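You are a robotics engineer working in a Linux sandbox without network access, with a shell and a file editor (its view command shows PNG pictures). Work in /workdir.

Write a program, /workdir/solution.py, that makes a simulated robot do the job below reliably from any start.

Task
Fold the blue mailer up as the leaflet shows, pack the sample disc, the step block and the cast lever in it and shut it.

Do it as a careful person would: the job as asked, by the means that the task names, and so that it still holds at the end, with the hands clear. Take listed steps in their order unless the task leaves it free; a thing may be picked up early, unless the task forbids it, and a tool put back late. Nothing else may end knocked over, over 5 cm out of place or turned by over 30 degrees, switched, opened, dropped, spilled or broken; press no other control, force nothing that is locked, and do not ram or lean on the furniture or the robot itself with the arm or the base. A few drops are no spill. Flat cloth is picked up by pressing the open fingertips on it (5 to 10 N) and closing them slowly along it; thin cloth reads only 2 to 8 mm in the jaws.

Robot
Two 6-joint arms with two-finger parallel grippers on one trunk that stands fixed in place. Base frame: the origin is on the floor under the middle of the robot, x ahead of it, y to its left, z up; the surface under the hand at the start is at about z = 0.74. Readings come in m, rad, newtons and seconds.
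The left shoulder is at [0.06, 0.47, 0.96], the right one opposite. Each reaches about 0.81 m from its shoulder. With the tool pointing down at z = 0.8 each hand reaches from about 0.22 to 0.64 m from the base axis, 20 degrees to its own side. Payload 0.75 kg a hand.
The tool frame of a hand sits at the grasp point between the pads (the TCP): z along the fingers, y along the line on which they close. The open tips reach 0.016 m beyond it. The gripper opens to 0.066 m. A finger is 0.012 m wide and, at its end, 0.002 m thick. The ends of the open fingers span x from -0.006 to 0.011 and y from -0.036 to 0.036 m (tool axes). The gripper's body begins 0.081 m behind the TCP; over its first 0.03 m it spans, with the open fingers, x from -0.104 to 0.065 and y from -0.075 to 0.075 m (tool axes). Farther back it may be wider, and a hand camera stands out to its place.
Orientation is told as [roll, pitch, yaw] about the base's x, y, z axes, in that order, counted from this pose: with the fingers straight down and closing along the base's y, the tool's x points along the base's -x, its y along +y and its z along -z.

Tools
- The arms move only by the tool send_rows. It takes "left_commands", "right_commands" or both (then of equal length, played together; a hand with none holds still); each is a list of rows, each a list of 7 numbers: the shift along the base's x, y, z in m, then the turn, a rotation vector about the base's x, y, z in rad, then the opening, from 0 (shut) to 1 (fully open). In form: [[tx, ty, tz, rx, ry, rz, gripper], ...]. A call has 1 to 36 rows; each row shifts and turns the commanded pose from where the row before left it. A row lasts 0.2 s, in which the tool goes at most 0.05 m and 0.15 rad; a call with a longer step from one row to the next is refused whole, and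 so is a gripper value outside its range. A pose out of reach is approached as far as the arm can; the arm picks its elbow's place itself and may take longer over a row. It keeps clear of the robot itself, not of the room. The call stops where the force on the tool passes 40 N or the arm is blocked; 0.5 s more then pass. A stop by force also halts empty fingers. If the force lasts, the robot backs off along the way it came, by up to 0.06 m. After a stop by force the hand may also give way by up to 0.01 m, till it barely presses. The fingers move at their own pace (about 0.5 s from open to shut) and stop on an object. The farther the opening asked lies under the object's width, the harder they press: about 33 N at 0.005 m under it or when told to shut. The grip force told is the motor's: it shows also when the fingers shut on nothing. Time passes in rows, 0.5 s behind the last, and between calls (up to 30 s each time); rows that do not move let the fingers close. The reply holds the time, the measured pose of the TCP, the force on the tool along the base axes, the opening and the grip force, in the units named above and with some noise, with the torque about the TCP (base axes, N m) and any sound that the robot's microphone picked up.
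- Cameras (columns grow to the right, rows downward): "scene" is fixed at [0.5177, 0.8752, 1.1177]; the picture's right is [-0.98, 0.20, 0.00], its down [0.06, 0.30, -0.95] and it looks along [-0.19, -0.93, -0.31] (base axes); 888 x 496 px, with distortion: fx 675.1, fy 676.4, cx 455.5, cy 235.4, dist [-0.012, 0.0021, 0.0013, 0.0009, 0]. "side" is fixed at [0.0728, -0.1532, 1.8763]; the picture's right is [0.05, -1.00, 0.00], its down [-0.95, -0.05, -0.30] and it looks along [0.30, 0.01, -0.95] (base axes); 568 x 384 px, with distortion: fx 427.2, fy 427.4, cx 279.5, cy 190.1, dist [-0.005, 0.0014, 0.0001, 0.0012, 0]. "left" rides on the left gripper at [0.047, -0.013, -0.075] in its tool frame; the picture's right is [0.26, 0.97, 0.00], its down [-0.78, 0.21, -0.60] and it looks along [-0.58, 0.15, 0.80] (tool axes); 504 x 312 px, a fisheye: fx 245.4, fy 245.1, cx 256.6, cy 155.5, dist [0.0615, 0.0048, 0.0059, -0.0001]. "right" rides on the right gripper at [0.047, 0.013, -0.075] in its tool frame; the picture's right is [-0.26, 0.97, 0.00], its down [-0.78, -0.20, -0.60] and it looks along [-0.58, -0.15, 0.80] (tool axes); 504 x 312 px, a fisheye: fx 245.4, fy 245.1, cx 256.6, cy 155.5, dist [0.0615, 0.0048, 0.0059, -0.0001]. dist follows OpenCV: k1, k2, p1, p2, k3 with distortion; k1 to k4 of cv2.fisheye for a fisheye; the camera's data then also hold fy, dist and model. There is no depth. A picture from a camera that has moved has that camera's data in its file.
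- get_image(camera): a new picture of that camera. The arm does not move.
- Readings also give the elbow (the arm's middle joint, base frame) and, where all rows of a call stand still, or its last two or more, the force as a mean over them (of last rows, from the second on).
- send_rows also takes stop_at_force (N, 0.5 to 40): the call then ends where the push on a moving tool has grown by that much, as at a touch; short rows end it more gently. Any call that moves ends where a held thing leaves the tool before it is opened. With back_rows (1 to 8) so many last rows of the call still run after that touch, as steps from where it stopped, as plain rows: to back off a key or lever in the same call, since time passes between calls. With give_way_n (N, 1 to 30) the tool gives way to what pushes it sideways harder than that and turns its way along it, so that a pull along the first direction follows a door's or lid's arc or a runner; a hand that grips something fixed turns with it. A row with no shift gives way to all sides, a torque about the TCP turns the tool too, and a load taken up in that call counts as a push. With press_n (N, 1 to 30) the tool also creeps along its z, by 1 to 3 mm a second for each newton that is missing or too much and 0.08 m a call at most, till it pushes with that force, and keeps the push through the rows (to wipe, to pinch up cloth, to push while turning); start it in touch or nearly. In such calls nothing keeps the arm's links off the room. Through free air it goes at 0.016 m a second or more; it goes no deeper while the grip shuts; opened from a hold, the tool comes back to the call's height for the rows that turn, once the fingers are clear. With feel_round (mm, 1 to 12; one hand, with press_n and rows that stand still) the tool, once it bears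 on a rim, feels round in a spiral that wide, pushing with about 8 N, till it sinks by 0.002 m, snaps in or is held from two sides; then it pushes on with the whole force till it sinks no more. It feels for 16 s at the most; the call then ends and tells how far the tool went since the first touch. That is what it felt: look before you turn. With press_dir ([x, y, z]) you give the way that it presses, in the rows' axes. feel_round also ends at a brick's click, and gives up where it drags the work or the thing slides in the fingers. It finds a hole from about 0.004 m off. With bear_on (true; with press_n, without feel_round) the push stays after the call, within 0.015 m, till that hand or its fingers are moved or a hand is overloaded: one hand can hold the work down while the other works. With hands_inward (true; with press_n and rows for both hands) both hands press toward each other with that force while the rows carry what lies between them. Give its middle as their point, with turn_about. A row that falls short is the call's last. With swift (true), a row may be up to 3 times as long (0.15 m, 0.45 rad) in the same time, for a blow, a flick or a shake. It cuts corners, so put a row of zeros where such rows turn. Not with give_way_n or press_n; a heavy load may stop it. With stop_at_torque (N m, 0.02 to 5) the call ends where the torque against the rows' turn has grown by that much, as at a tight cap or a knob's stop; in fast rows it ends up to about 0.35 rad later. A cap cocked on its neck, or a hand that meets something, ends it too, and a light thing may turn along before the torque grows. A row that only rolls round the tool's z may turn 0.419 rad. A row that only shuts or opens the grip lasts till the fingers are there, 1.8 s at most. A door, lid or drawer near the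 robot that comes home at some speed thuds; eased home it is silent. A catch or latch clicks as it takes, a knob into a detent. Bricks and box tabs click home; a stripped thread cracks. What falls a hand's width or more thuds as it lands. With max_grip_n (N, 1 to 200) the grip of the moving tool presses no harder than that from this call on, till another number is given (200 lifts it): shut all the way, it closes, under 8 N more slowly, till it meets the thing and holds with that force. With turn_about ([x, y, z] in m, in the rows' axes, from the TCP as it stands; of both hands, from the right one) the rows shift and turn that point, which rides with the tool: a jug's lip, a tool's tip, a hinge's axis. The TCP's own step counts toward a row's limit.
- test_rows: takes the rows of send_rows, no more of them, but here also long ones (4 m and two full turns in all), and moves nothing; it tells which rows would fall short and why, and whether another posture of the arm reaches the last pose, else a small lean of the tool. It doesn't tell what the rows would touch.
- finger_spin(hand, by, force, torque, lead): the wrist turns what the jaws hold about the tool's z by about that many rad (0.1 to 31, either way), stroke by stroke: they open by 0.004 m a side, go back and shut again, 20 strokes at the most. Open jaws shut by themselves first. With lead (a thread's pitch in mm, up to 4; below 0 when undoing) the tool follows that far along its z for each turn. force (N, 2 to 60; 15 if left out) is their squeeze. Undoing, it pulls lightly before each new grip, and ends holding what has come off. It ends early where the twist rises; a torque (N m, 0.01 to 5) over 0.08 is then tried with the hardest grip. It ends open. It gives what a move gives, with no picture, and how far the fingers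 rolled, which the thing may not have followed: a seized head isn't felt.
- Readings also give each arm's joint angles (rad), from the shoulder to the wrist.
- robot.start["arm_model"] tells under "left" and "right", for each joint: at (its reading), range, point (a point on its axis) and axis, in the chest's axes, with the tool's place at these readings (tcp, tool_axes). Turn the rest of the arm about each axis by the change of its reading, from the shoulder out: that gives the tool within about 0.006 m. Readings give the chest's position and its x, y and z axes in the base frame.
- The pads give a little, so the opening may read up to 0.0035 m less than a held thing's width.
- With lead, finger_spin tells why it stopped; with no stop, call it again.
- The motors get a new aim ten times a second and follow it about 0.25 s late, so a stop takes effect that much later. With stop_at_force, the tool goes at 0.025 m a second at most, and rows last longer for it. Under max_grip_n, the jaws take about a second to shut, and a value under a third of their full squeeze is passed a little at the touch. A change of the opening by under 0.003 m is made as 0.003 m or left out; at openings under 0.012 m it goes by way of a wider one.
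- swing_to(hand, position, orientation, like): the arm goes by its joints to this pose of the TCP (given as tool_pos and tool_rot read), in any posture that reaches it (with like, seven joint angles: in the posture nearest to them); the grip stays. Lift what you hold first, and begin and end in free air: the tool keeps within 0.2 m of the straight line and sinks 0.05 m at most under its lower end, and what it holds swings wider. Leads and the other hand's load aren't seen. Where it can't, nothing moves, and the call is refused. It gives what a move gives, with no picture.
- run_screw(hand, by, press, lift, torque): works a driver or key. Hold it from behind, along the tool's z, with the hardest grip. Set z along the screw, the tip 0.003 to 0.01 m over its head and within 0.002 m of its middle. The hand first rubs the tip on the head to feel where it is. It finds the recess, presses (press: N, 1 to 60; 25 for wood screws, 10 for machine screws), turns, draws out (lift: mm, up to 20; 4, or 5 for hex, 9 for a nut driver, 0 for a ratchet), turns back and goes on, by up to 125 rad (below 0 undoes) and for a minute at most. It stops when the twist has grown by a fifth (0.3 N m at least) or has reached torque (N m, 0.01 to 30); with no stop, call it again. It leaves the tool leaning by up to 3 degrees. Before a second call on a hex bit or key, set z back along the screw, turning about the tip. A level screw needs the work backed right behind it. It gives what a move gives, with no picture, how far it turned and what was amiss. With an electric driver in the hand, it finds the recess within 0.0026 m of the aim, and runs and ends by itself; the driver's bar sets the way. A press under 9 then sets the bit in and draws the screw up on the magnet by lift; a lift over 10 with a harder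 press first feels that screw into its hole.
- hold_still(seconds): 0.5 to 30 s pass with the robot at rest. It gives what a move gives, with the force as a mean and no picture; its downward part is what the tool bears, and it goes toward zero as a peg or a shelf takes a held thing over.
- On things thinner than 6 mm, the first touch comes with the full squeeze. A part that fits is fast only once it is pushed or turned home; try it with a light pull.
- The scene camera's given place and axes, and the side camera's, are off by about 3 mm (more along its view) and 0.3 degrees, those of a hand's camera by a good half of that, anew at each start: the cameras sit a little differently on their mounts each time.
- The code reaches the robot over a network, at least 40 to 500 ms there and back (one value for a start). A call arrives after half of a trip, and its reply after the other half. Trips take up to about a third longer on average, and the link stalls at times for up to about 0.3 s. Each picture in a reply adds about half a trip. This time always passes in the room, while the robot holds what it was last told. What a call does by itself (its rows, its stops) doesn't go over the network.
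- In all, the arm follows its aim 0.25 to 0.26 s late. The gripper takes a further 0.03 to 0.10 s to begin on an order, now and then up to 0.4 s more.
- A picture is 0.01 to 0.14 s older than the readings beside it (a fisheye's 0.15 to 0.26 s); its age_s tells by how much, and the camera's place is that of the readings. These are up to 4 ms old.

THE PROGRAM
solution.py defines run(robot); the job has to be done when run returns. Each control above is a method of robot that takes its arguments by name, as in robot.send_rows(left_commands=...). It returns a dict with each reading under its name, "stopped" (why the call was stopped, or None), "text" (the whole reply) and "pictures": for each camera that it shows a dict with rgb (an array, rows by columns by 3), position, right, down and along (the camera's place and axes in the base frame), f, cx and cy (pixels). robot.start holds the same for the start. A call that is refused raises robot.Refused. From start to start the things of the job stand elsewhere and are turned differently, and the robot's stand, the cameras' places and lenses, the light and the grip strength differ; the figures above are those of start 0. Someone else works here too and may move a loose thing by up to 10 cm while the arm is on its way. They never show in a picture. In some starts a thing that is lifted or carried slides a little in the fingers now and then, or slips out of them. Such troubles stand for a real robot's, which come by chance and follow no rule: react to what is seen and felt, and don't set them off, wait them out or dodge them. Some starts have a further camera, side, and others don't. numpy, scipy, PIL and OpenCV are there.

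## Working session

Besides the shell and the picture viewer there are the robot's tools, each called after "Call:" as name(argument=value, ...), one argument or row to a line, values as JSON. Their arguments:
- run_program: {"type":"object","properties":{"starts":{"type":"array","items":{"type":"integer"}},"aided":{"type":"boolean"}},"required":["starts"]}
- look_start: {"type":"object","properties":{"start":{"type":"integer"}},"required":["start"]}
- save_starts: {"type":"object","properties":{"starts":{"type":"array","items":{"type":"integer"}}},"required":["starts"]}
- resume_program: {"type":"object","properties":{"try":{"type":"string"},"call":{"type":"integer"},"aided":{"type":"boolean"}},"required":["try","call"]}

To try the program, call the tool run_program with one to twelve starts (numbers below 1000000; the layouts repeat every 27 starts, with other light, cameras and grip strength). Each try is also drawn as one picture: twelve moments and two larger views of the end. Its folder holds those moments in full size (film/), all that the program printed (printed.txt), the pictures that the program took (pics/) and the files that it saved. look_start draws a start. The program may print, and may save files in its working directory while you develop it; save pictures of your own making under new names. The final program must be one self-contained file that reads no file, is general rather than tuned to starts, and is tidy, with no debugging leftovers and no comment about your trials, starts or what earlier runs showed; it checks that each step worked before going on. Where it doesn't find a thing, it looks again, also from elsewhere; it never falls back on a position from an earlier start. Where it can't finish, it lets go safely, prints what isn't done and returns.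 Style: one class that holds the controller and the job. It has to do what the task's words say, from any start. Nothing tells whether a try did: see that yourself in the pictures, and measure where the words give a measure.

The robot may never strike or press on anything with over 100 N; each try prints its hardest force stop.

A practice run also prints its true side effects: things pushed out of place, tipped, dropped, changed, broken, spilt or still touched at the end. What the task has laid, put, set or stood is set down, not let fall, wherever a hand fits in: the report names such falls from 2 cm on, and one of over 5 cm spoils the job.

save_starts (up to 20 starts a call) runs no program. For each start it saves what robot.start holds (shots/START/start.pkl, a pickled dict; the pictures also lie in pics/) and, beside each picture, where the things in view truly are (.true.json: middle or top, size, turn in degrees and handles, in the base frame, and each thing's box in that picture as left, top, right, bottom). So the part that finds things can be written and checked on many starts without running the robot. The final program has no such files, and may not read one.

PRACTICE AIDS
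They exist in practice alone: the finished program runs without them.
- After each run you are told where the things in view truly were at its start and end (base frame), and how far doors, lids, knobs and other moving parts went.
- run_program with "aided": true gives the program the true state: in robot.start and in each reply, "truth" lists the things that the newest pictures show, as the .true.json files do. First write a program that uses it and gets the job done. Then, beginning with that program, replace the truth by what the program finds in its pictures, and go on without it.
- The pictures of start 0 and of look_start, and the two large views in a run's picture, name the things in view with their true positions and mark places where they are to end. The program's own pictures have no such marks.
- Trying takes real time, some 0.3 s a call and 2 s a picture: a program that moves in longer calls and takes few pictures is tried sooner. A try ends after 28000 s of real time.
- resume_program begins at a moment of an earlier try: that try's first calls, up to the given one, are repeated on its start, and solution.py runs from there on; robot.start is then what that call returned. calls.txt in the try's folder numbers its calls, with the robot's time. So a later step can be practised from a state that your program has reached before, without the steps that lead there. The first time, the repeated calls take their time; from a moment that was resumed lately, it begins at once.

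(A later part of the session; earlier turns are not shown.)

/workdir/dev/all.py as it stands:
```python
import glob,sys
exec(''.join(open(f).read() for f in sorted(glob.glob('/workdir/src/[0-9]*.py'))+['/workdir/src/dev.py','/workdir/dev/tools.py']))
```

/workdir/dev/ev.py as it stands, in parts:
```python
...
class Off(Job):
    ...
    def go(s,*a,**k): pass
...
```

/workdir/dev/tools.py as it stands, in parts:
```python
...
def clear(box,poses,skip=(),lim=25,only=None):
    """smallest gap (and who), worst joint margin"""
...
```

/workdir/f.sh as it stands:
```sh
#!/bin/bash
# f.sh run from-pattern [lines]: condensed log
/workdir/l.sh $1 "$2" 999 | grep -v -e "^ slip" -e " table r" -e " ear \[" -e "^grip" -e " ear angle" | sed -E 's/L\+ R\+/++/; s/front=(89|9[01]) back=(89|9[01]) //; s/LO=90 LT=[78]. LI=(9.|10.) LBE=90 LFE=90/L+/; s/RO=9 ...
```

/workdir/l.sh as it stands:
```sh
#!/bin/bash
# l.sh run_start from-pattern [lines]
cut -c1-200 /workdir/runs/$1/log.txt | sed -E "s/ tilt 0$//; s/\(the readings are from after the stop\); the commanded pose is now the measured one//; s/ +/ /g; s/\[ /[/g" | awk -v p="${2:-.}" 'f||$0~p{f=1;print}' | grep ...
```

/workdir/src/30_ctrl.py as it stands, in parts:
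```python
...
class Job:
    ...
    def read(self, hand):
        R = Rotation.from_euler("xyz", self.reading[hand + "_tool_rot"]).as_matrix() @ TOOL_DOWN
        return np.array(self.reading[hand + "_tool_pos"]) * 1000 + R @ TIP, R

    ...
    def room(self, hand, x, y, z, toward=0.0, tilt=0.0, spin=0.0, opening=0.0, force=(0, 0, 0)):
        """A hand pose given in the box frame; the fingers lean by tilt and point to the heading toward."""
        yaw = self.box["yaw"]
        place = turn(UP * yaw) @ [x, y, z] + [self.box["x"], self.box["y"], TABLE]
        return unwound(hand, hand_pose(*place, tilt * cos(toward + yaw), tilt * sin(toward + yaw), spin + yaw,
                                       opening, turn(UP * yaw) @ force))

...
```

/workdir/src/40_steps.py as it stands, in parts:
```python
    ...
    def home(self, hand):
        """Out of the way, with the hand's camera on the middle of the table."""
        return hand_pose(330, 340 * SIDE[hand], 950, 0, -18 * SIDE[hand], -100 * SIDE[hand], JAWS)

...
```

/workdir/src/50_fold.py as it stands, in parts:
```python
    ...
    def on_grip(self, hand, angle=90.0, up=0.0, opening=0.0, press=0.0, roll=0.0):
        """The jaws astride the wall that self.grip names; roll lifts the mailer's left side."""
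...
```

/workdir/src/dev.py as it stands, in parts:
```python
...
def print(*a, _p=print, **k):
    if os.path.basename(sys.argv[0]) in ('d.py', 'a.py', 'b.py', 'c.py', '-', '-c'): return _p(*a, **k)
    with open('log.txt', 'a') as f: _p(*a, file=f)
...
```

```bash
cd /workdir; cat dev/lk.py; ls dev; cat mont.py p.sh; ./f.sh 082_start1 "MARK tuck" 50 200
```

```text
exec(open('/workdir/dev/all.py').read())
def looks(run):
    for f in sorted(glob.glob(f'/workdir/runs/{run}/look*.pkl')):
        n=int(f[-7:-4]); prior,expected,astray,true,goals,caller=pickle.load(open(f,'rb'))[:6]
        cams=[]
        for k in range(4):
            g=glob.glob(f'/workdir/runs/{run}/p{n+k:03d}_*.pkl')
            if g and not g[0].endswith('side.pkl') and len(cams)<3:
                j,cam=loadp(g[0]); cams.append(cam)
        yield n,j,cams,prior,expected,astray,true,caller
def diff(a,b,lim=2.5): return f"d({a['x']-b['x']:.1f},{a['y']-b['y']:.1f},{wrap(a['yaw']-b['yaw']):.1f}) "+' '.join(f'{short(k)}{a[k]-b[k]:+.0f}' for k in NAMES[1:] if abs(a[k]-b[k])>lim)
all.py
avg.npy
avg.py
cal.pkl
ed.py
ev.py
g.py
lib.py
lk.py
model.py
tools.py
import sys,cv2,numpy as np
def mont(files,cols,out,scale=1.0,labels=None):
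    ims=[]
    for i,f in enumerate(files):
        im=cv2.imread(f) if isinstance(f,str) else f
        if im is None: im=np.zeros((100,100,3),np.uint8)
        im=cv2.resize(im,None,fx=scale,fy=scale,interpolation=cv2.INTER_AREA if scale<1 else cv2.INTER_CUBIC)
        l=labels[i] if labels else (f[-32:] if isinstance(f,str) else '')
        cv2.putText(im,l,(3,12),cv2.FONT_HERSHEY_SIMPLEX,0.4,(0,255,255),1)
        ims.append(im)
    h=max(i.shape[0] for i in ims);w=max(i.shape[1] for i in ims)
    rows=(len(ims)+cols-1)//cols
    M=np.zeros((rows*h,cols*w,3),np.uint8)
    for k,i in enumerate(ims): M[k//cols*h:k//cols*h+i.shape[0],k%cols*w:k%cols*w+i.shape[1]]=i
    cv2.imwrite(out,M)
if __name__=='__main__':
    mont(sys.argv[4:],int(sys.argv[2]),sys.argv[1],float(sys.argv[3]))
#!/bin/bash
# compact print of the newest run
d=$(ls -d /workdir/runs/[0-9]* | tail -${2:-1} | head -1); echo $d
cut -c1-240 $d/log.txt | sed -E 's/LO=90 LT=8. LI=9.( LBE=90)?( LFE=90)?/L+/; s/RO=90 RT=8. RI=9.( RBE=90)?( RFE=90)?/R+/; s/ tilt 0$//' | tail -${1:-60}
==== MARK tuck 641 t 1111.6
646 (-16, 63) r at [92.1 24.2 211.2] err [-5.6 4.2 -0.8] F [-6.3 -3. -1.4] w 64.0
647 TRUE (331,-55,13.0) lid=-12 tuck=66 L+ LW=96 RT=80 RI=99 RW=99
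648 (-8, 92) r at [56.3 24.6 192.4] err [-9.1 4.6 5.8] F [1.7 0.4 -2.3] w 59.1
649 TRUE (331,-55,13.0) lid=-3 tuck=82 L+ LW=96 RT=80 RW=99
650 (10, 112) r at [20.2 23.4 164.9] err [-7.4 3.4 7. ] F [-0.7 -0.6 -2.8] w 48.5
651 TRUE (331,-55,13.0) lid=14 tuck=101 L+ LW=96 RT=80 RW=99
652 (22, 116) r at [4.2 21.9 153.6] err [-6.9 1.9 5.8] F [-3.4 -3.8 -1.6] w 46.0
653 TRUE (331,-55,13.0) lid=23 tuck=106 L+ LW=96 RT=80 RW=99
654 (35, 120) r at [-11.1 20.7 140.6] err [-7.4 0.7 6.9] F [-2.4 -3.4 -1.3] w 44.3
655 TRUE (330,-55,13.0) lid=34 tuck=110 L+ LW=96 RT=80 RW=99
656 (48, 120) r at [-23.9 20.5 123.7] err [-7.7 0.5 6.3] F [-0.1 -3.5 -2. ] w 44.3
657 TRUE (330,-55,13.0) lid=46 tuck=110 L+ LW=96 RT=80 RW=99
658 (58, 120) r at [-29. 20. 110.8] err [-5.8 0. 7.7] F [1.8 -0.7 -3.9] w 44.3
659 TRUE (331,-55,13.0) lid=54 tuck=112 L+ LW=96 RT=80 RW=99
660 (67, 116) r at [-33.6 18. 98.2] err [-4.9 -2. 8.8] F [0.9 -2.4 -3.1] w 45.4
661 TRUE (332,-55,13.0) lid=62 tuck=110 L+ LW=96 RT=80 RW=99
662 68 r at [-45.5 15.1 108.3] err [-3.2 -4.9 7.2] F [0.1 2.2 -1.9] w 65.9
663 TRUE (329,-56,13.0) lid=62 tuck=64 L+ LW=95 RT=80 RW=99
664 80 r at [-51.2 16.3 94.9] err [-4.2 -3.7 9.3] F [-0.5 1.5 -3.3] w 65.9
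665 TRUE (328,-56,13.0) lid=72 tuck=64 L+ LW=95 RT=80 RW=99
666 91 r at [-54.3 16.2 80.4] err [-5.7 -3.8 9.5] F [0.6 0.5 -2.9] w 65.9
667 TRUE (328,-56,13.0) lid=83 tuck=64 L+ LW=95 RT=80 RW=99
669 91 r at [-55.3 15.7 75.9] err [-6.7 -4.3 4.9] F [-0.2 -0.7 -6.2] w 65.9
670 pressed TRUE (328,-56,13.0) lid=86 tuck=55 L+ LW=95 RT=80 RW=99
==== MARK pressed 670 t 1147.8
676 look (326,-60,12.7) lid=55 tuck=55 L+ LW=96 R+ RW=98 [539 0.84 x1] d(-2.4,-4.2,-0.3) 
shutting the lid: the lid is not shut
==== TROUBLE 678
686 look (326,-60,12.9) lid=55 tuck=55 L+ LW=96 R+ RW=99 [541 0.84 x1] d(-2.4,-4.4,-0.1) 
697 look (326,-59,12.9) lid=55 tuck=54 L+ LW=96 R+ RW=99 [286 0.85 x1] d(-1.9,-2.4,-0.1) 
==== MARK tuck 699 t 1178.1
704 68 r at [-45.9 19.4 99.8] err [-3.2 -0.6 -1. ] F [-1.9 -2.5 -1.6] w 65.9
705 TRUE (327,-57,13.0) lid=69 tuck=56 L+ LW=95 RO=90 RT=80 RW=99
706 80 r at [-49.5 19.3 88.6] err [-2.1 -0.7 3.2] F [-1.4 -0.2 -3.4] w 65.9
707 TRUE (327,-57,13.0) lid=77 tuck=56 L+ LW=95 RO=90 RT=80 RW=99
708 91 r at [-50.7 19.5 76.1] err [-1.9 -0.5 5.5] F [1.3 3.2 -7.4] w 65.5
709 TRUE (327,-57,13.0) lid=86 tuck=55 L+ LW=95 R+ RW=99
711 91 r at [-50.7 19.6 74.4] err [-1.9 -0.4 3.8] F [1.2 0.8 -12.1] w 65.7
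712 pressed TRUE (328,-57,13.0) lid=87 tuck=45 L+ LW=95 R+ RW=99
==== MARK pressed 712 t 1199.9
718 look (325,-61,12.9) lid=56 tuck=52 L+ LW=96 R+ RW=99 [537 0.86 x1] d(-2.0,-3.8,-0.1) 
shutting the lid: the lid is not shut
==== TROUBLE 720
728 look (325,-61,13.0) lid=56 tuck=51 L+ LW=96 R+ RW=99 [531 0.85 x1] d(-1.8,-3.6,-0.0) 
738 look (326,-60,13.0) lid=56 tuck=51 L+ LW=96 R+ RW=99 [286 0.86 x1] d(-1.1,-2.6,0.0) 
==== MARK tuck 740 t 1228.2
745 68 r at [-45.9 21.2 96.3] err [-3. 1.2 -4.3] F [-1.5 -1.4 -1.7] w 65.9
746 TRUE (327,-57,13.0) lid=71 tuck=56 L+ LW=95 RO=90 RT=80 RW=99
747 80 r at [-49.6 21.2 84.8] err [-2. 1.2 -0.4] F [-0.9 -0.8 -2.9] w 65.9
```

```bash
cd /workdir; for s in 20 17 3 6; do echo "== $s"; ./f.sh 082_start$s "MARK tuck" 32 200 | grep -v "^ *#" | cut -c1-130; done
```

```text
== 20
==== MARK tuck 708 t 1255.1
713 (-16, 65) r at [93. 23.2 210.4] err [-5.4 3.2 -0.8] F [-5.6 -3.5 -1.1] w 64.0
714 TRUE (328,-53,10.0) lid=-13 tuck=65 L+ LW=99 RI=99 RW=98
715 (-8, 92) r at [59.4 23.3 193.5] err [-7.2 3.3 6.5] F [-0.8 -2.1 -2.9] w 59.0
716 TRUE (328,-53,10.0) lid=-4 tuck=82 L+ LW=99 RI=99 RW=98
717 (10, 112) r at [19.5 22.3 164.9] err [-7.7 2.3 7.1] F [1. 1.2 -3.7] w 48.6
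718 TRUE (328,-53,10.0) lid=13 tuck=101 L+ LW=99 RT=80 RW=98
719 (22, 116) r at [4.2 21.7 154.1] err [-6.7 1.7 6.4] F [-2.5 -2.3 -1.4] w 46.0
720 TRUE (328,-53,10.0) lid=22 tuck=108 L+ LW=99 RT=80 RW=98
721 (35, 120) r at [-9.9 21.4 140.8] err [-6. 1.4 7.2] F [-1.9 -3.7 -2.3] w 44.6
722 TRUE (328,-53,10.0) lid=33 tuck=112 L+ LW=99 RT=80 RW=98
723 (48, 120) r at [-22.4 20.9 124.7] err [-5.9 0.9 7.5] F [-0.4 -4.1 -1.7] w 44.8
724 TRUE (328,-53,10.0) lid=44 tuck=113 L+ LW=99 RT=80 RW=98
725 (58, 120) r at [-29.1 20.3 111.6] err [-5.8 0.3 8.6] F [1.4 -1.6 -4. ] w 44.8
726 TRUE (329,-53,10.0) lid=53 tuck=114 L+ LW=99 RT=80 RW=98
727 (67, 116) r at [-32.2 18.1 98.1] err [-3.4 -1.9 8.9] F [0.9 -2.5 -2.8] w 46.0
728 TRUE (330,-54,10.0) lid=61 tuck=113 L+ LW=99 RT=80 RW=98
729 68 r at [-40. 14.6 110.1] err [2.5 -5.4 9.1] F [0. 2.1 -2.5] w 66.0
730 TRUE (329,-54,11.0) lid=60 tuck=104 L+ LW=99 RT=80 RW=98
731 80 r at [-47.1 15.5 94.2] err [0.2 -4.5 8.7] F [-0.7 0.4 -3.2] w 66.0
732 TRUE (329,-54,11.0) lid=73 tuck=102 L+ LW=99 RT=80 RW=98
733 91 r at [-50.2 15.3 79.1] err [-1.5 -4.7 8.4] F [0.1 0.6 -3.3] w 66.0
734 TRUE (329,-54,11.0) lid=84 tuck=95 L+ LW=99 RT=80 RW=98
736 91 r at [-52. 13.6 72.1] err [-3.3 -6.4 1.4] F [-0.5 -0.3 -2.3] w 66.0
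737 pressed TRUE (329,-54,11.0) lid=89 tuck=90 L+ LW=99 RT=80 RW=98
==== MARK pressed 737 t 1294.2
743 look (329,-53,10.1) lid=89 tuck=92 L+ LW=97 R+ RW=102 [823 0.92 x1] d(-0.1,0.7,-0.9) 
==== MARK shutting the lid 745 t 1303.7
== 17
==== MARK tuck 682 t 1313.0
686 (-15, 66) r at [92.1 22. 210.6] err [-2.6 2. -0.2] F [-6.1 -2.6 -1.6] w 65.9
687 TRUE (327,-56,10.0) lid=-12 tuck=68 LO=90 LT=79 LI=100 LBE=90 LW=98 RI=98 RW=98
688 (-7, 92) r at [60.2 23.5 193.4] err [-3.6 3.5 7. ] F [0.4 -0.2 -2.1] w 59.6
689 TRUE (327,-56,10.0) lid=-5 tuck=84 LO=90 LT=79 LI=100 LBE=90 LW=98 RI=98 RW=98
690 (10, 112) r at [23.1 21.5 165.3] err [-3.6 1.5 7.7] F [-0.1 -1.3 -3.7] w 49.6
691 TRUE (327,-56,10.0) lid=10 tuck=104 LO=90 LT=79 LI=100 LBE=90 LW=98 RT=82 RW=98
692 (22, 116) r at [6.9 20.6 152.1] err [-3.4 0.6 4.7] F [-3. -2.1 -3. ] w 46.6
693 TRUE (327,-56,10.0) lid=22 tuck=112 LO=90 LT=79 LI=100 LBE=90 LW=98 RT=82 RW=98
694 (35, 120) r at [-8.7 20.3 140.3] err [-4.4 0.3 7. ] F [-1.9 -2.1 -2.2] w 44.0
695 TRUE (329,-55,10.0) lid=34 tuck=111 LO=90 LT=79 LI=100 LBE=90 LW=98 RT=82 RW=98
696 (48, 120) r at [-20.7 19.9 123.5] err [-4. -0.1 6.6] F [-1.6 -3.8 -2.7] w 44.4
697 TRUE (329,-55,10.0) lid=46 tuck=112 LO=90 LT=79 LI=100 LBE=90 LW=98 RT=82 RW=98
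698 (58, 120) r at [-27.6 19.1 110.2] err [-4.1 -0.9 7.6] F [2. -1.4 -2.8] w 44.4
699 TRUE (329,-55,10.0) lid=55 tuck=112 LO=90 LT=79 LI=100 LBE=90 LW=98 RT=82 RW=98
700 (67, 116) r at [-31.8 17.3 97.1] err [-2.8 -2.7 8.3] F [2.6 -1.1 -3.5] w 45.5
701 TRUE (329,-55,10.0) lid=62 tuck=112 LO=90 LT=79 LI=100 LBE=90 LW=98 RT=82 RW=98
702 68 r at [-40.6 13.6 108.9] err [2.3 -6.4 8.2] F [-0.2 3.5 -2.6] w 65.9
703 TRUE (328,-55,10.0) front=88 back=91 lid=61 tuck=104 LO=90 LT=79 LI=100 LBE=90 LW=98 RT=82 RW=98
704 80 r at [-46.1 14.3 94.1] err [1.4 -5.7 8.8] F [-0.3 0.2 -4.6] w 65.9
705 TRUE (328,-55,10.0) lid=73 tuck=102 LO=90 LT=79 LI=100 LBE=90 LW=98 RT=82 RW=98
706 91 r at [-49.2 14.4 78.9] err [-0.2 -5.6 8.4] F [-0.8 0.2 -2.6] w 65.9
707 TRUE (328,-55,10.0) lid=85 tuck=95 LO=90 LT=79 LI=100 LBE=90 LW=98 RT=82 RW=98
709 91 r at [-51.7 12. 71.1] err [-2.8 -8. 0.6] F [-0.9 0.4 -2.7] w 65.9
710 pressed TRUE (328,-55,10.0) lid=90 tuck=89 LO=90 LT=79 LI=100 LBE=90 LW=98 RT=82 RW=98
==== MARK pressed 710 t 1354.5
716 look (332,-52,10.2) lid=88 tuck=90 L+ LW=100 R+ RW=100 [766 0.90 x1] d(3.8,2.7,0.2) 
==== MARK shutting the lid 718 t 1364.5
== 3
==== MARK tuck 698 t 1149.3
702 (-14, 62) r at [89.7 21.4 210.4] err [-4.2 1.4 -2.2] F [-5.2 -2.7 -1.2] w 63.9
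703 TRUE (328,-54,12.0) lid=-11 tuck=64 L+ LW=99 RT=80 RW=97
704 (-6, 92) r at [55.7 21.7 190.1] err [-5.9 1.7 4.2] F [-0.9 0.1 -3.7] w 58.9
705 TRUE (328,-54,12.0) tuck=86 L+ LW=99 RT=80 RW=97
706 (10, 112) r at [21.4 21.4 164.6] err [-5.8 1.4 6.9] F [1.9 1. -3.2] w 49.3
707 TRUE (327,-54,12.0) lid=12 tuck=110 L+ LW=98 RT=80 RW=97
708 (22, 116) r at [5.7 20.1 151.7] err [-5.1 0.1 4. ] F [-4.4 -3.8 -1.9] w 45.3
709 TRUE (327,-55,12.0) lid=21 tuck=114 L+ LW=98 RT=80 RW=97
711 (35, 120) r at [-9.4 21.2 139.1] err [-5.4 1.2 5.6] F [5.6 4.6 -5.9] w 43.0
712 TRUE (328,-53,12.0) lid=34 tuck=115 L+ LW=98 RT=80 RW=97
713 (48, 120) r at [-21.4 24.3 118.2] err [-5. 4.3 1. ] F [-0.4 -3. -1.7] w 43.7
714 TRUE (329,-50,11.0) lid=49 tuck=115 L+ LW=98 RT=80 RW=97
715 (58, 120) r at [-29.1 24. 102.4] err [-5.7 4. -0.6] F [1.6 -2.4 -2.6] w 43.3
716 TRUE (329,-51,11.0) lid=60 tuck=115 L+ LW=98 RT=80 RW=97
717 (67, 116) r at [-33.3 21.5 87.4] err [-4.5 1.5 -1.8] F [2.2 -2.5 -3.1] w 46.8
718 TRUE (329,-51,11.0) lid=69 tuck=111 L+ LW=98 RT=80 RW=97
719 68 r at [-42. 16.7 98.7] err [0.6 -3.3 -2.2] F [-0.4 3. -2.2] w 66.0
720 TRUE (327,-51,12.0) lid=68 tuck=104 L+ LW=98 RT=80 RW=96
721 80 r at [-46. 17.7 84. ] err [1.3 -2.3 -1.5] F [-1.5 -0.3 -4.4] w 66.0
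722 TRUE (326,-51,12.0) lid=80 tuck=98 L+ LW=98 RT=80 RW=96
723 91 r at [-48.5 17.6 70.7] err [0.2 -2.4 -0. ] F [-1.5 -0. -3.6] w 65.8
724 TRUE (326,-51,12.0) lid=91 tuck=88 L+ LW=98 RT=80 RW=96
726 91 r at [-48.3 17.8 70.3] err [0.4 -2.2 -0.4] F [0.6 2.5 -12.5] w 65.5
727 pressed TRUE (326,-51,12.0) lid=91 tuck=88 L+ LW=98 RT=80 RW=96
==== MARK pressed 727 t 1183.0
733 look (326,-52,11.7) lid=89 tuck=90 L+ LW=97 R+ RW=102 [747 0.89 x1] d(0.2,-0.7,-0.3) RW=96
==== MARK shutting the lid 735 t 1191.5
== 6
==== MARK tuck 694 t 1358.4
698 (-15, 64) r at [90.2 20.6 210. ] err [-3.4 0.6 -1.8] F [-7.5 -2.7 -1.2] w 64.4
699 TRUE (326,-54,10.0) lid=-12 tuck=67 L+ LW=98 RI=98 RW=98
700 (-7, 92) r at [57.8 21.1 189.8] err [-4.2 1.1 3.7] F [-1.3 -0.4 -3.5] w 59.6
701 TRUE (326,-54,10.0) lid=-3 tuck=88 L+ LW=98 RI=98 RW=98
702 (10, 112) r at [22.5 21. 162.4] err [-4. 1. 4.9] F [2.9 2.5 -3.5] w 49.0
703 TRUE (326,-54,10.0) lid=13 tuck=107 L+ LW=98 RT=82 RI=98 RW=98
704 (22, 116) r at [5.2 20.8 150.5] err [-5. 0.8 3.2] F [-2.5 -2.5 -3.7] w 46.2
705 TRUE (326,-54,10.0) lid=23 tuck=112 L+ LW=98 RT=82 RI=98 RW=98
706 (35, 120) r at [-9.8 20.7 137.2] err [-5.3 0.7 4.1] F [-0.6 -0.5 -3.7] w 43.0
707 TRUE (326,-52,9.0) lid=35 tuck=115 L+ LW=98 RT=82 RI=98 RW=98
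708 (48, 120) r at [-21.9 20.5 121.1] err [-5.1 0.5 4.3] F [0.3 -3.1 -3.7] w 42.8
709 TRUE (326,-52,9.0) lid=47 tuck=115 L+ LW=98 RT=82 RI=98 RW=98
710 (58, 120) r at [-29.3 19.8 108.2] err [-5.6 -0.2 5.7] F [1.4 -1.1 -4.4] w 42.8
711 TRUE (326,-52,9.0) lid=56 tuck=114 L+ LW=98 RT=82 RI=98 RW=98
712 (67, 116) r at [-32.9 19.3 95.7] err [-3.8 -0.7 7. ] F [1.1 -2. -3.2] w 46.2
713 TRUE (326,-52,9.0) lid=63 tuck=113 L+ LW=98 RT=82 RI=98 RW=98
714 68 r at [-42.7 15.1 106.2] err [0.3 -4.9 5.6] F [1.3 3.2 -1.9] w 66.0
715 TRUE (325,-53,10.0) lid=62 tuck=105 L+ LW=98 RT=82 RI=98 RW=98
716 80 r at [-47.1 16.1 92.5] err [0.6 -3.9 7.4] F [-0.5 1.5 -3.9] w 66.0
717 TRUE (325,-53,10.0) lid=74 tuck=102 L+ LW=98 RT=82 RI=98 RW=98
718 91 r at [-49.7 16.2 77.3] err [-0.6 -3.8 6.9] F [-0.1 -0.3 -3.7] w 66.0
719 TRUE (325,-53,10.0) lid=85 tuck=94 L+ LW=98 RT=82 RI=98 RW=98
721 91 r at [-51.8 14.2 71.1] err [-2.8 -5.8 0.7] F [0.4 -0.1 -2.5] w 66.0
722 pressed TRUE (324,-53,10.0) lid=90 tuck=89 L+ LW=98 RT=82 RI=98 RW=98
==== MARK pressed 722 t 1401.2
728 look (327,-51,9.5) front=92 back=90 lid=89 tuck=92 L+ LW=98 R+ RW=102 [796 0.87 x1] d(3.0,1.7,-0.5) 
==== MARK shutting the lid 730 t 1411.6
```

```bash
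cd /workdir; for s in 20 17 1 3 4 6; do echo "== $s"; ./l.sh 082_start$s "MARK raising the front" 400 | awk '/MARK folding the left side/{exit} {print}' | grep -E " look |TRUE|tab |MARK (ears|broken|raising the back)" | awk '/MARK raising the back/{f=1} f||/max TRUE/{print}' | sed -E 's/ (RBE|RFE|LFE)=[-0-9]+//g; s/\([-0-9.,]+\)//g; s/\[[^]]*\]//' | cut -c1-110 | head -17; done
```

```text
== 20
341 max TRUE  front=80 back=162 lid=-17 LBE=-76
==== MARK raising the back wall 349 t 568.0
363 look  front=91 back=92 lid=-18 LBE=-43  d 
376 look  front=92 back=89 lid=-17 LBE=-43  d 
383 max TRUE  front=90 back=89 LBE=-43
387 look  front=89 back=89 lid=-17 LBE=-43  d 
396 max TRUE  front=90 back=82 lid=-17 LBE=150
401 look  front=88 back=82 lid=-17 LBE=95  d LBE=89
==== MARK ears 403 t 689.0
409 lifted TRUE  front=87 back=82 RO=2 tilt 6
415 max TRUE  front=90 back=83 LO=80 LT=6 LI=6 LBE=89
421 look  front=88 back=83 lid=-16 LO=39 LBE=90  d
==== MARK broken 423 t 729.9
428 low TRUE  front=90 back=84 LO=90 LT=90 LI=73 LBE=90
431 shut TRUE  front=90 back=84 LO=90 LT=76 LI=104 LBE=90
90.3 75.8 104.4 tab 91.85 1.96
90.3 82.1 98.3 tab 91.96 1.22 heard: click, click
== 17
271 max TRUE  front=80 back=161 lid=-18 LBE=-75
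==== MARK raising the back wall 279 t 508.5
293 look  front=90 back=92 lid=-19 LBE=-44  d 
306 look  front=90 back=90 lid=-18 LBE=-44  d 
313 max TRUE  front=90 back=89 LBE=-43
317 look  front=90 back=90 lid=-18 LBE=-44  d 
327 max TRUE  front=90 back=81 lid=-18 LBE=156
332 look  front=90 back=83 lid=-19 LBE=96  d
==== MARK ears 334 t 635.4
341 lifted TRUE  front=86 back=83 RO=2 tilt 6
346 max TRUE  front=90 back=83 LO=79 LT=7 LI=6 LBE=92
352 look  front=91 back=83 lid=-19 LO=39 LBE=96  d
==== MARK broken 354 t 678.7
360 low TRUE  front=90 back=85 LO=89 LT=92 LI=70 LBE=90
363 shut TRUE  front=90 back=85 LO=90 LT=69 LI=111 LBE=90
90.3 69.4 110.6 tab 91.83 2.69
90.3 80.2 100.2 tab 91.99 1.44 heard: click, click
== 1
259 max TRUE  front=83 back=162 lid=-18 LBE=-76
==== MARK raising the back wall 267 t 432.1
282 look  front=90 back=92 lid=-19 LBE=-44  d 
295 look  front=91 back=90 lid=-19 LBE=-44  d 
303 max TRUE  front=90 back=90 LBE=-43
307 look  front=89 back=90 lid=-19 LBE=-44  d 
317 max TRUE  front=91 back=78 lid=-18 LBE=152 tilt 1
322 look  front=88 back=83 lid=-19 LBE=95  d 
==== MARK ears 324 t 551.5
332 lifted TRUE  front=86 back=83 RO=2 tilt 6
338 max TRUE  front=90 back=83 LO=79 LT=7 LI=6 LBE=90
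344 look  front=87 back=84 lid=-19 LO=39 LBE=93  d 
==== MARK broken 346 t 592.7
352 low TRUE  front=90 back=84 LO=90 LT=91 LI=73 LBE=90
355 shut TRUE  front=90 back=84 LO=90 LT=75 LI=105 LBE=90
90.3 75.0 105.2 tab 91.88 2.05
90.3 80.5 99.9 tab 91.98 1.41 heard: click, click
== 3
327 max TRUE  front=70 back=162 lid=-15 LBE=-76
==== MARK raising the back wall 335 t 515.9
352 look  front=88 back=93 lid=-17 LBE=-43  d 
365 look  front=90 back=91 lid=-17 LBE=-44  d 
372 max TRUE  front=90 back=90 LBE=-43
376 look  front=90 back=90 lid=-16 LBE=-44  d 
386 max TRUE  front=90 back=80 lid=-15 LBE=158 tilt 1
391 look  front=90 back=83 lid=-16 LBE=95  d
==== MARK ears 393 t 635.3
401 lifted TRUE  front=86 back=83 RO=2 tilt 6
406 max TRUE  front=90 back=84 LO=80 LT=7 LI=6 LBE=93
412 look  front=90 back=83 lid=-14 LO=38 LBE=96  d
==== MARK broken 414 t 673.5
419 low TRUE  front=90 back=86 LO=89 LT=98 LI=64 LBE=90
421 shut TRUE  front=89 back=86 LO=90 LT=70 LI=110 LBE=90
90.3 69.9 110.2 tab 91.94 2.64
90.3 79.1 101.2 tab 91.89 1.57 
== 4
256 max TRUE  front=81 back=160 lid=-16 LBE=-73
==== MARK raising the back wall 264 t 413.0
279 look  front=90 back=93 lid=-17 LBE=-41  d
293 look  front=87 back=90 lid=-16 LBE=-42  d
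300 max TRUE  front=90 back=90 LBE=-41
304 look  front=87 back=90 lid=-16 LBE=-41  d 
314 max TRUE  front=92 back=71 lid=-15 LBE=154 tilt 3
319 look  front=87 back=81 lid=-16 LBE=96  d LBE=91
==== MARK ears 321 t 530.3
328 lifted TRUE  front=87 back=81 RO=2 tilt 5
333 max TRUE  front=90 back=82 LO=80 LT=6 LI=6 LBE=91
339 look  front=87 back=83 lid=-15 LO=39 LBE=96  d LBE=91
==== MARK broken 341 t 568.5
346 low TRUE  front=90 back=83 LO=89 LT=73 LI=90 LBE=89
348 shut TRUE  front=90 back=83 LO=90 LT=67 LI=113 LBE=90
90.3 67.2 112.8 tab 91.93 2.94
90.3 67.9 112.0 tab 91.78 2.86 
== 6
318 max TRUE  front=81 back=162 lid=-18 LBE=-77
==== MARK raising the back wall 326 t 598.9
339 look  front=91 back=93 lid=-20 LBE=-44  d
352 look  front=90 back=90 lid=-19 LBE=-45  d
359 max TRUE  front=90 back=90 LBE=-44
363 look  front=90 back=90 lid=-19 LBE=-44  d 
373 max TRUE  front=90 back=82 lid=-18 LBE=161
378 look  front=90 back=83 lid=-19 LBE=96  d 
==== MARK ears 380 t 730.2
387 lifted TRUE  front=87 back=83 RO=2 tilt 5
393 max TRUE  front=90 back=84 LO=78 LT=7 LI=6 LBE=96
399 look  front=90 back=84 lid=-19 LO=39 LBE=102  d LBE=96
==== MARK broken 401 t 775.7
406 low TRUE  front=90 back=85 LO=89 LT=92 LI=68 LBE=90
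409 shut TRUE  front=90 back=85 LO=90 LT=76 LI=104 LBE=90
90.3 75.8 104.4 tab 91.85 1.96
90.3 80.9 99.4 tab 91.85 1.36 heard: click, click
```

```bash
cd /workdir; cat dev/all.py; cat dev/tools.py | head -120
```

```text
import glob,sys
exec(''.join(open(f).read() for f in sorted(glob.glob('/workdir/src/[0-9]*.py'))+['/workdir/src/dev.py','/workdir/dev/tools.py']))
sys.path.insert(0,'/workdir')
from mont import mont
import json
def loadp(f):
    """-> job-like object, raw camera"""
    d,off,mounts,box,truth,reading=pickle.load(open(f,'rb')); rgb=cv2.imread(f[:-4]+'.png')[...,::-1].copy()
    cam=make_camera(dict(rgb=rgb,right=[1,0,0],down=[0,1,0],along=[0,0,1],position=[0,0,0],f=1,cx=0,cy=0)); vars(cam).update(d)
    j=Dev.__new__(Dev); j.offsets,j.mounts,j.box,j.truth,j.reading=off,mounts,box,truth,reading; j.n=0
    return j,cam
def overlay(box,cam,scale=2):
    e=visible_edges(panel_frames(box),cam); im=cv2.resize(cam.rgb[...,::-1],None,fx=scale,fy=scale,interpolation=cv2.INTER_CUBIC)
    if e is not None:
        for q in e.pixels: cv2.circle(im,tuple(int(round((v+.5)*scale-.5)) for v in q),1,(0,0,255),-1)
    return im
def joints(h,pose):
    R=attitude(pose); A=joint_axes(h,pose[:3],R); S,E,W=A[0][1],A[2][1],A[3][1]; n,f,m,z=A[1][0],A[3][0],A[4][0],A[5][0]
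    return dict(reach=np.linalg.norm(W-S),upper=np.degrees(np.arccos((E-S)[2]/306)),r1=np.degrees(np.arctan2(np.cross(n,m)@f,n@m)),pitch=np.degrees(np.arccos(f@z)),r2=np.degrees(np.arctan2(np.cross(m,R[:,1])@z,m@R[:,1])))
def pieces(h,pose):
    def bx(x0,x1,y0,y1,z0,z1): return np.array([(x,y,z) for x in(x0,x1) for y in(y0,y1) for z in(z0,z1)],float)
    G={}; a=pose[6]/2
    for s in(1,-1):
        G['f%+d'%s]=np.array([(x,s*(a+y),z) for z,xs,ys in((16,(-1,10),(0,1.5)),(-30,(-20,22),(2,21)),(-50,(-26,27),(3,26)),(-76,(-20,20),(5,25))) for x in xs for y in ys],float)
    c=-13*SIDE[h]
    G.update(rail=bx(-30,20,-76,76,-101,-77),motor=bx(-40,14,-30,30,-135,-100),wrist=bx(-25,25,-35,35,-225,-135),d405=bx(-106,-40,-24,24,-132,-90),fish=bx(20,62,c-11,c+11,-100,-74))
    R=attitude(pose); G={k:(v-TIP)@R.T+pose[:3] for k,v in G.items()}
    A=joint_axes(h,pose[:3],R)
    for k,(p,q) in dict(fore=(A[2][1],A[3][1]),upper=(A[0][1],A[2][1])).items():
        u=unit(q-p); v=unit(np.cross(u,A[1][0])); G[k]=np.array([e+28*i*v+28*j*A[1][0] for e in(p,q) for i in(1,-1) for j in(1,-1)])
    return G
def solids(box):
    Rs,ts=panel_frames(box)
    return {n:np.concatenate([np.c_[p.corners,np.full(len(p.corners),z)] for z in(HALF,-HALF)])@R.T+t for (n,p),R,t in zip(PANELS.items(),Rs,ts)}
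PLAT=np.array([(x,y,z) for x in(-300,180) for y in(-650,650) for z in(770,830)],float)
TAB=np.array([(x,y,z) for x in(100,900) for y in(-650,650) for z in(700,740)],float)
from scipy.optimize import nnls
def gap(A,B):
    c=A.mean(0); M=(A[:,None]-B[None]).reshape(-1,3)
    if len(M)>400: 
        from scipy.spatial import ConvexHull
        M=M[ConvexHull(M).vertices]
    w,_=nnls(np.r_[M.T,np.full((1,len(M)),1e4)],[0,0,0,1e4],maxiter=2000); d=np.linalg.norm(w@M)
    if d>.05: return d
    from scipy.spatial import ConvexHull
    return ConvexHull(M).equations[:,3].max()
def check(box,poses,lim=12,skip=()):
    S=solids(box) if box else {}; S.update(plat=PLAT,table=TAB); G={h:pieces(h,p) for h,p in poses.items()}; out=[]
    def near(A,B): return (np.maximum(A.min(0)-B.max(0),B.min(0)-A.max(0))<lim).all()
    for h in G:
        j=joints(h,poses[h]); out.append(f"[{h[0]} R{j['reach']:.0f} u{j['upper']:.0f} r{j['r1']:.0f} p{j['pitch']:.0f} r{j['r2']:.0f}]")
        others=dict(S)
        if h=='left' and 'right' in G: others.update({'R.'+k:v for k,v in G['right'].items()})
        for k,A in G[h].items():
            for n,B in others.items():
                if n in skip or (k=='upper' and n=='plat') or not near(A,B): continue
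                g=gap(A,B)
                if g<lim: out.append(f'{k}/{short(n)}:{g:.0f}')
    return ' '.join(out)
def draw(box,poses,az=200,el=30,centre=None,scale=1.,size=(420,520)):
    from scipy.spatial import ConvexHull
    v=-np.array([cos(el)*cos(az),cos(el)*sin(az),sin(el)]); r=unit(np.cross(v,UP)); d=np.cross(v,r); c=np.array([box['x'],box['y'],820]) if centre is None else centre
    items=[(V,(200,130,60)) for V in solids(box).values()]+[(V,(90,90,90) if h=='left' else (70,110,70)) for h,p in poses.items() for V in pieces(h,p).values()]+[(PLAT,(50,50,50))]
    H,W=size; Z=np.full(size,1e9); im=np.full((H,W,3),(150,190,215),np.uint8); yy,xx=np.mgrid[:H,:W]
    for V,col in items:
        Q=np.c_[(V-c)@r*scale+W/2,(V-c)@d*scale+H/2,(V-c)@v]; hull=ConvexHull(Q)
        for s,e in zip(hull.simplices,hull.equations):
            if e[2]>-1e-3: continue
            m=np.zeros(size,np.uint8); cv2.fillConvexPoly(m,np.round(Q[s,:2]*16).astype(np.int32),1,shift=4); z=np.clip(-(e[0]*xx+e[1]*yy+e[3])/e[2],Q[s,2].min(),Q[s,2].max())
            k=(m>0)&(z<Z); Z[k]=z[k]; im[k]=np.clip(np.array(col)*(.55+.6*abs(e[:3]@unit([.4,.6,.7]))),0,255)
    return im
def job(x,y,yaw,**ang):
    j=Dev.__new__(Dev); j.box=dict.fromkeys(NAMES[1:],0.); j.box.update(x=x,y=y,yaw=yaw); m={short(k):k for k in NAMES}; j.box.update({m[k]:v for k,v in ang.items()}); return j
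def qof(h,p,R):
    A=joint_axes(h,p,R); S,E,W=A[0][1],A[2][1],A[3][1]; n,f,m,z=A[1][0],A[3][0],A[4][0],A[5][0]; u=np.degrees(np.arccos((E-S)[2]/306))*np.sign((E-S)[:2]@(W-S)[:2])
    return np.array([heading(W-S),u,-np.degrees(np.arcsin(f[2]))-u,np.degrees(np.arctan2(np.cross(n,m)@f,n@m)),np.degrees(np.arccos(f@z)),np.degrees(np.arctan2(np.cross(m,R[:,1])@z,m@R[:,1]))])
def states(run):
    st=pickle.load(open(f'/workdir/runs/{run}/state.pkl','rb')); out={}
    for n in st: j=Dev.__new__(Dev); j.__dict__.update(pickle.loads(st[n])); out[n]=j
    return out
def clear(box,poses,skip=(),lim=25,only=None):
    """smallest gap (and who), worst joint margin"""
    S=solids(box) if box else {}; S.update(plat=PLAT,table=TAB); G={h:pieces(h,p) for h,p in poses.items()}; best=(lim,''); jm=(99,'')
    for h in G:
        if only and h!=only: continue
        j=joints(h,poses[h]); jm=min(jm,((606-j['reach'])/3,h[0]+'R'),(81-j['upper'],h[0]+'u'),(j['pitch']-20,h[0]+'p'),(175-abs(j['r2']),h[0]+'r2'),(170-abs(j['r1']),h[0]+'r1'))
        others=dict(S)
        if OTHER[h] in G: others.update({'O.'+k:v for k,v in G[OTHER[h]].items()})
        for k,A in G[h].items():
            for n,B in others.items():
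                if (k[:2] in('f+','f-') and n in skip) or (k=='upper' and n=='plat') or not (np.maximum(A.min(0)-B.max(0),B.min(0)-A.max(0))<best[0]).all(): continue
                best=min(best,(gap(A,B),f'{k}/{short(n)}'))
    return best,jm
def gaps(box,poses,only,lim=15):
    S=solids(box) if box else {}; S.update(plat=PLAT,table=TAB); G={h:pieces(h,p) for h,p in poses.items()}; out={}
    others=dict(S)
    if OTHER[only] in G: others.update({'O.'+k:v for k,v in G[OTHER[only]].items()})
    for k,A in G[only].items():
        for n,B in others.items():
            if (k=='upper' and n=='plat') or not (np.maximum(A.min(0)-B.max(0),B.min(0)-A.max(0))<lim).all(): continue
            g=gap(A,B)
            if g<lim: out[('f' if k[:2] in('f+','f-') else k)+'/'+short(n)]=min(g,out.get(('f' if k[:2] in('f+','f-') else k)+'/'+short(n),99))
    return out
class Dry(Dev):
    """runs steps without a robot and reports clearances; self.hook(j,hand,pose) may update the box"""
    def __init__(s,x,y,yaw,**ang):
        s.box=job(x,y,yaw,**ang).box; s.goal={h:s.home(h) for h in HANDS}; s.n=0; s.truth={}; s.hook=None; s.lim=15; s.parts={}
    def move(s,paths,**o):
        for k in range(max(map(len,paths.values()))):
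            tg={h:np.array(p[min(k,len(p)-1)],float) for h,p in paths.items()}; st=dict(s.goal)
            n=max(1,int(max(np.linalg.norm((tg[h]-st[h])[:3])/15+np.linalg.norm((tg[h]-st[h])[3:6])/10 for h in tg)))
            for h in tg:
                if np.abs(tg[h]-st[h])[:7].max()<.5: continue
                worst={}; J=[]
                for i in range(1,n+1):
                    P={**st,**{g:st[g]+(tg[g]-st[g])*i/n for g in tg}}
                    if s.hook: s.hook(s,h,P[h])
                    for kk,g in gaps(s.box,P,h,s.lim).items(): worst[kk]=min(g,worst.get(kk,99))
                    q=joints(h,P[h]); J.append([q['reach'],q['upper'],abs(q['r1']),-q['pitch'],abs(q['r2'])])
                J=np.max(J,0); bad=''.join(f' !{a}{abs(v):.0f}' for a,v,l in zip(('R','u','r1:','p','r2:'),J,(598,78,165,-24,168)) if v>l)
                print(h[0],np.round(s.local(tg[h])).astype(int),bad,' '.join(f'{a}:{g:.0f}' for a,g in worst.items()))
            s.goal.update(tg)
```

```bash
cd /workdir; cp -r src src_bak5; cat > /tmp/a.py <<'EOF'
exec(open('/workdir/dev/ev.py').read())
for (toward,tilt,spin) in [(-114,70,-90),(-110,65,-90),(-105,62,-90),(-120,65,-90)]:
    print(toward,tilt,spin)
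    j=Dry(345,15,-15,front=90,back=83,lid=-18,LBE=92,LFE=90,RBE=-44,RFE=-30); j.grip=("front",-63,(0,22),90); j.goal['right']=j.on_grip('right')
    at=lambda x,y,z: j.room('left',x,y,z,toward,tilt,spin)
    j.go('left',at(130,210,90),at(85,85,45)); j.box['back']=97; j.go('left',at(56,78,45),at(85,85,45)); j.box['back']=93; j.go('left',at(130,210,90),j.home('left'))
EOF
python3 /tmp/a.py
```

```text
-114 70 -90
l [130 210  90]  !R610 !u95 
l [85 85 45]  !R605 !u91 f/LW:7 f/back:14 rail/LW:11 d405/LW:12
l [56 78 45]  f/back:-5 f/lid:6 f/LBE:-4 f/LW:2 rail/LW:5
l [85 85 45]  !u82 
l [130 210  90]  !R610 !u95 
l [-99 310 210]  !u84 
-110 65 -90
l [130 210  90]  !u81 
l [85 85 45]  !u80 f/LW:-2 f/back:13 f/LBE:15 rail/LW:5 d405/LW:-0
l [56 78 45]  f/back:-6 f/lid:4 f/LBE:-4 f/LW:-4 rail/LW:-1 motor/LW:14 d405/LW:8
l [85 85 45]  rail/LW:11
l [130 210  90]  !u81 
l [-99 310 210]  
-105 62 -90
l [130 210  90]  
l [85 85 45]  f/LW:-6 d405/LW:-3 f/back:11 f/lid:14 f/LBE:12 rail/LW:2
l [56 78 45]  f/back:-7 f/lid:3 f/LBE:-5 f/LW:-9 rail/LW:-3 motor/LW:10 d405/LW:-6
l [85 85 45]  rail/LW:6
l [130 210  90]  f/LW:13
l [-99 310 210]  
-120 65 -90
l [130 210  90]  !R623 !u93 
l [85 85 45]  !R618 !u95 f/LW:10 f/back:14 rail/LW:2
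l [56 78 45]  f/back:-5 f/LBE:-3 f/lid:6 f/LW:5 rail/LW:-3
l [85 85 45]  !u86 rail/LW:11
l [130 210  90]  !R623 !u95 
l [-99 310 210]  !R609 !u92 
```

```bash
cd /workdir; cat > /tmp/a.py <<'EOF'
exec(open('/workdir/dev/ev.py').read())
import itertools
j=job(345,15,-15,front=90,back=83,lid=-18,LBE=92,LFE=90,RBE=-44,RFE=-30)
res=[]
for toward,tilt,sp,y,z in itertools.product((-90,-97,-104,-111),(55,62,68,74),(-90,0,90,180),(70,80),(26,34,42)):
    spin=toward+sp
    worst=(25,''); jm=(99,'')
    for x,back in ((88,83),(58,96)):
        j.box['back']=back
        a,b=clear(j.box,{'left':j.room('left',x,y,z,toward,tilt,spin)},skip=('back','left back ear'))
        worst=min(worst,a); jm=min(jm,b)
    res.append((min(worst[0],3*jm[0]),toward,tilt,sp,y,z,round(worst[0]),worst[1],round(jm[0]),jm[1]))
for r in sorted(res,reverse=True)[:14]: print(round(r[0]),*r[1:])
EOF
python3 /tmp/a.py
```

```text
8 -90 74 0 80 42 8 f-1/LW 12 lu
8 -97 74 0 80 42 8 d405/LW 8 lu
7 -104 74 0 80 42 7 d405/LW 4 lu
3 -111 55 180 80 34 3 f+1/LW 6 lu
1 -104 74 0 80 34 1 fish/LI 2 lu
0 -97 74 0 80 34 0 fish/LI 7 lu
0 -90 74 0 80 34 0 fish/LI 10 lu
0 -90 68 0 80 42 0 d405/LW 15 lu
-1 -90 74 0 70 42 -1 d405/LW 11 lu
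-2 -97 68 0 80 42 -2 d405/LW 11 lu
-2 -111 68 0 80 42 -2 d405/LW 1 lu
-2 -97 74 0 70 42 -2 d405/LW 8 lu
-2 -104 68 0 80 42 -2 d405/LW 7 lu
-2 -104 74 0 70 42 -2 d405/LW 3 lu
```

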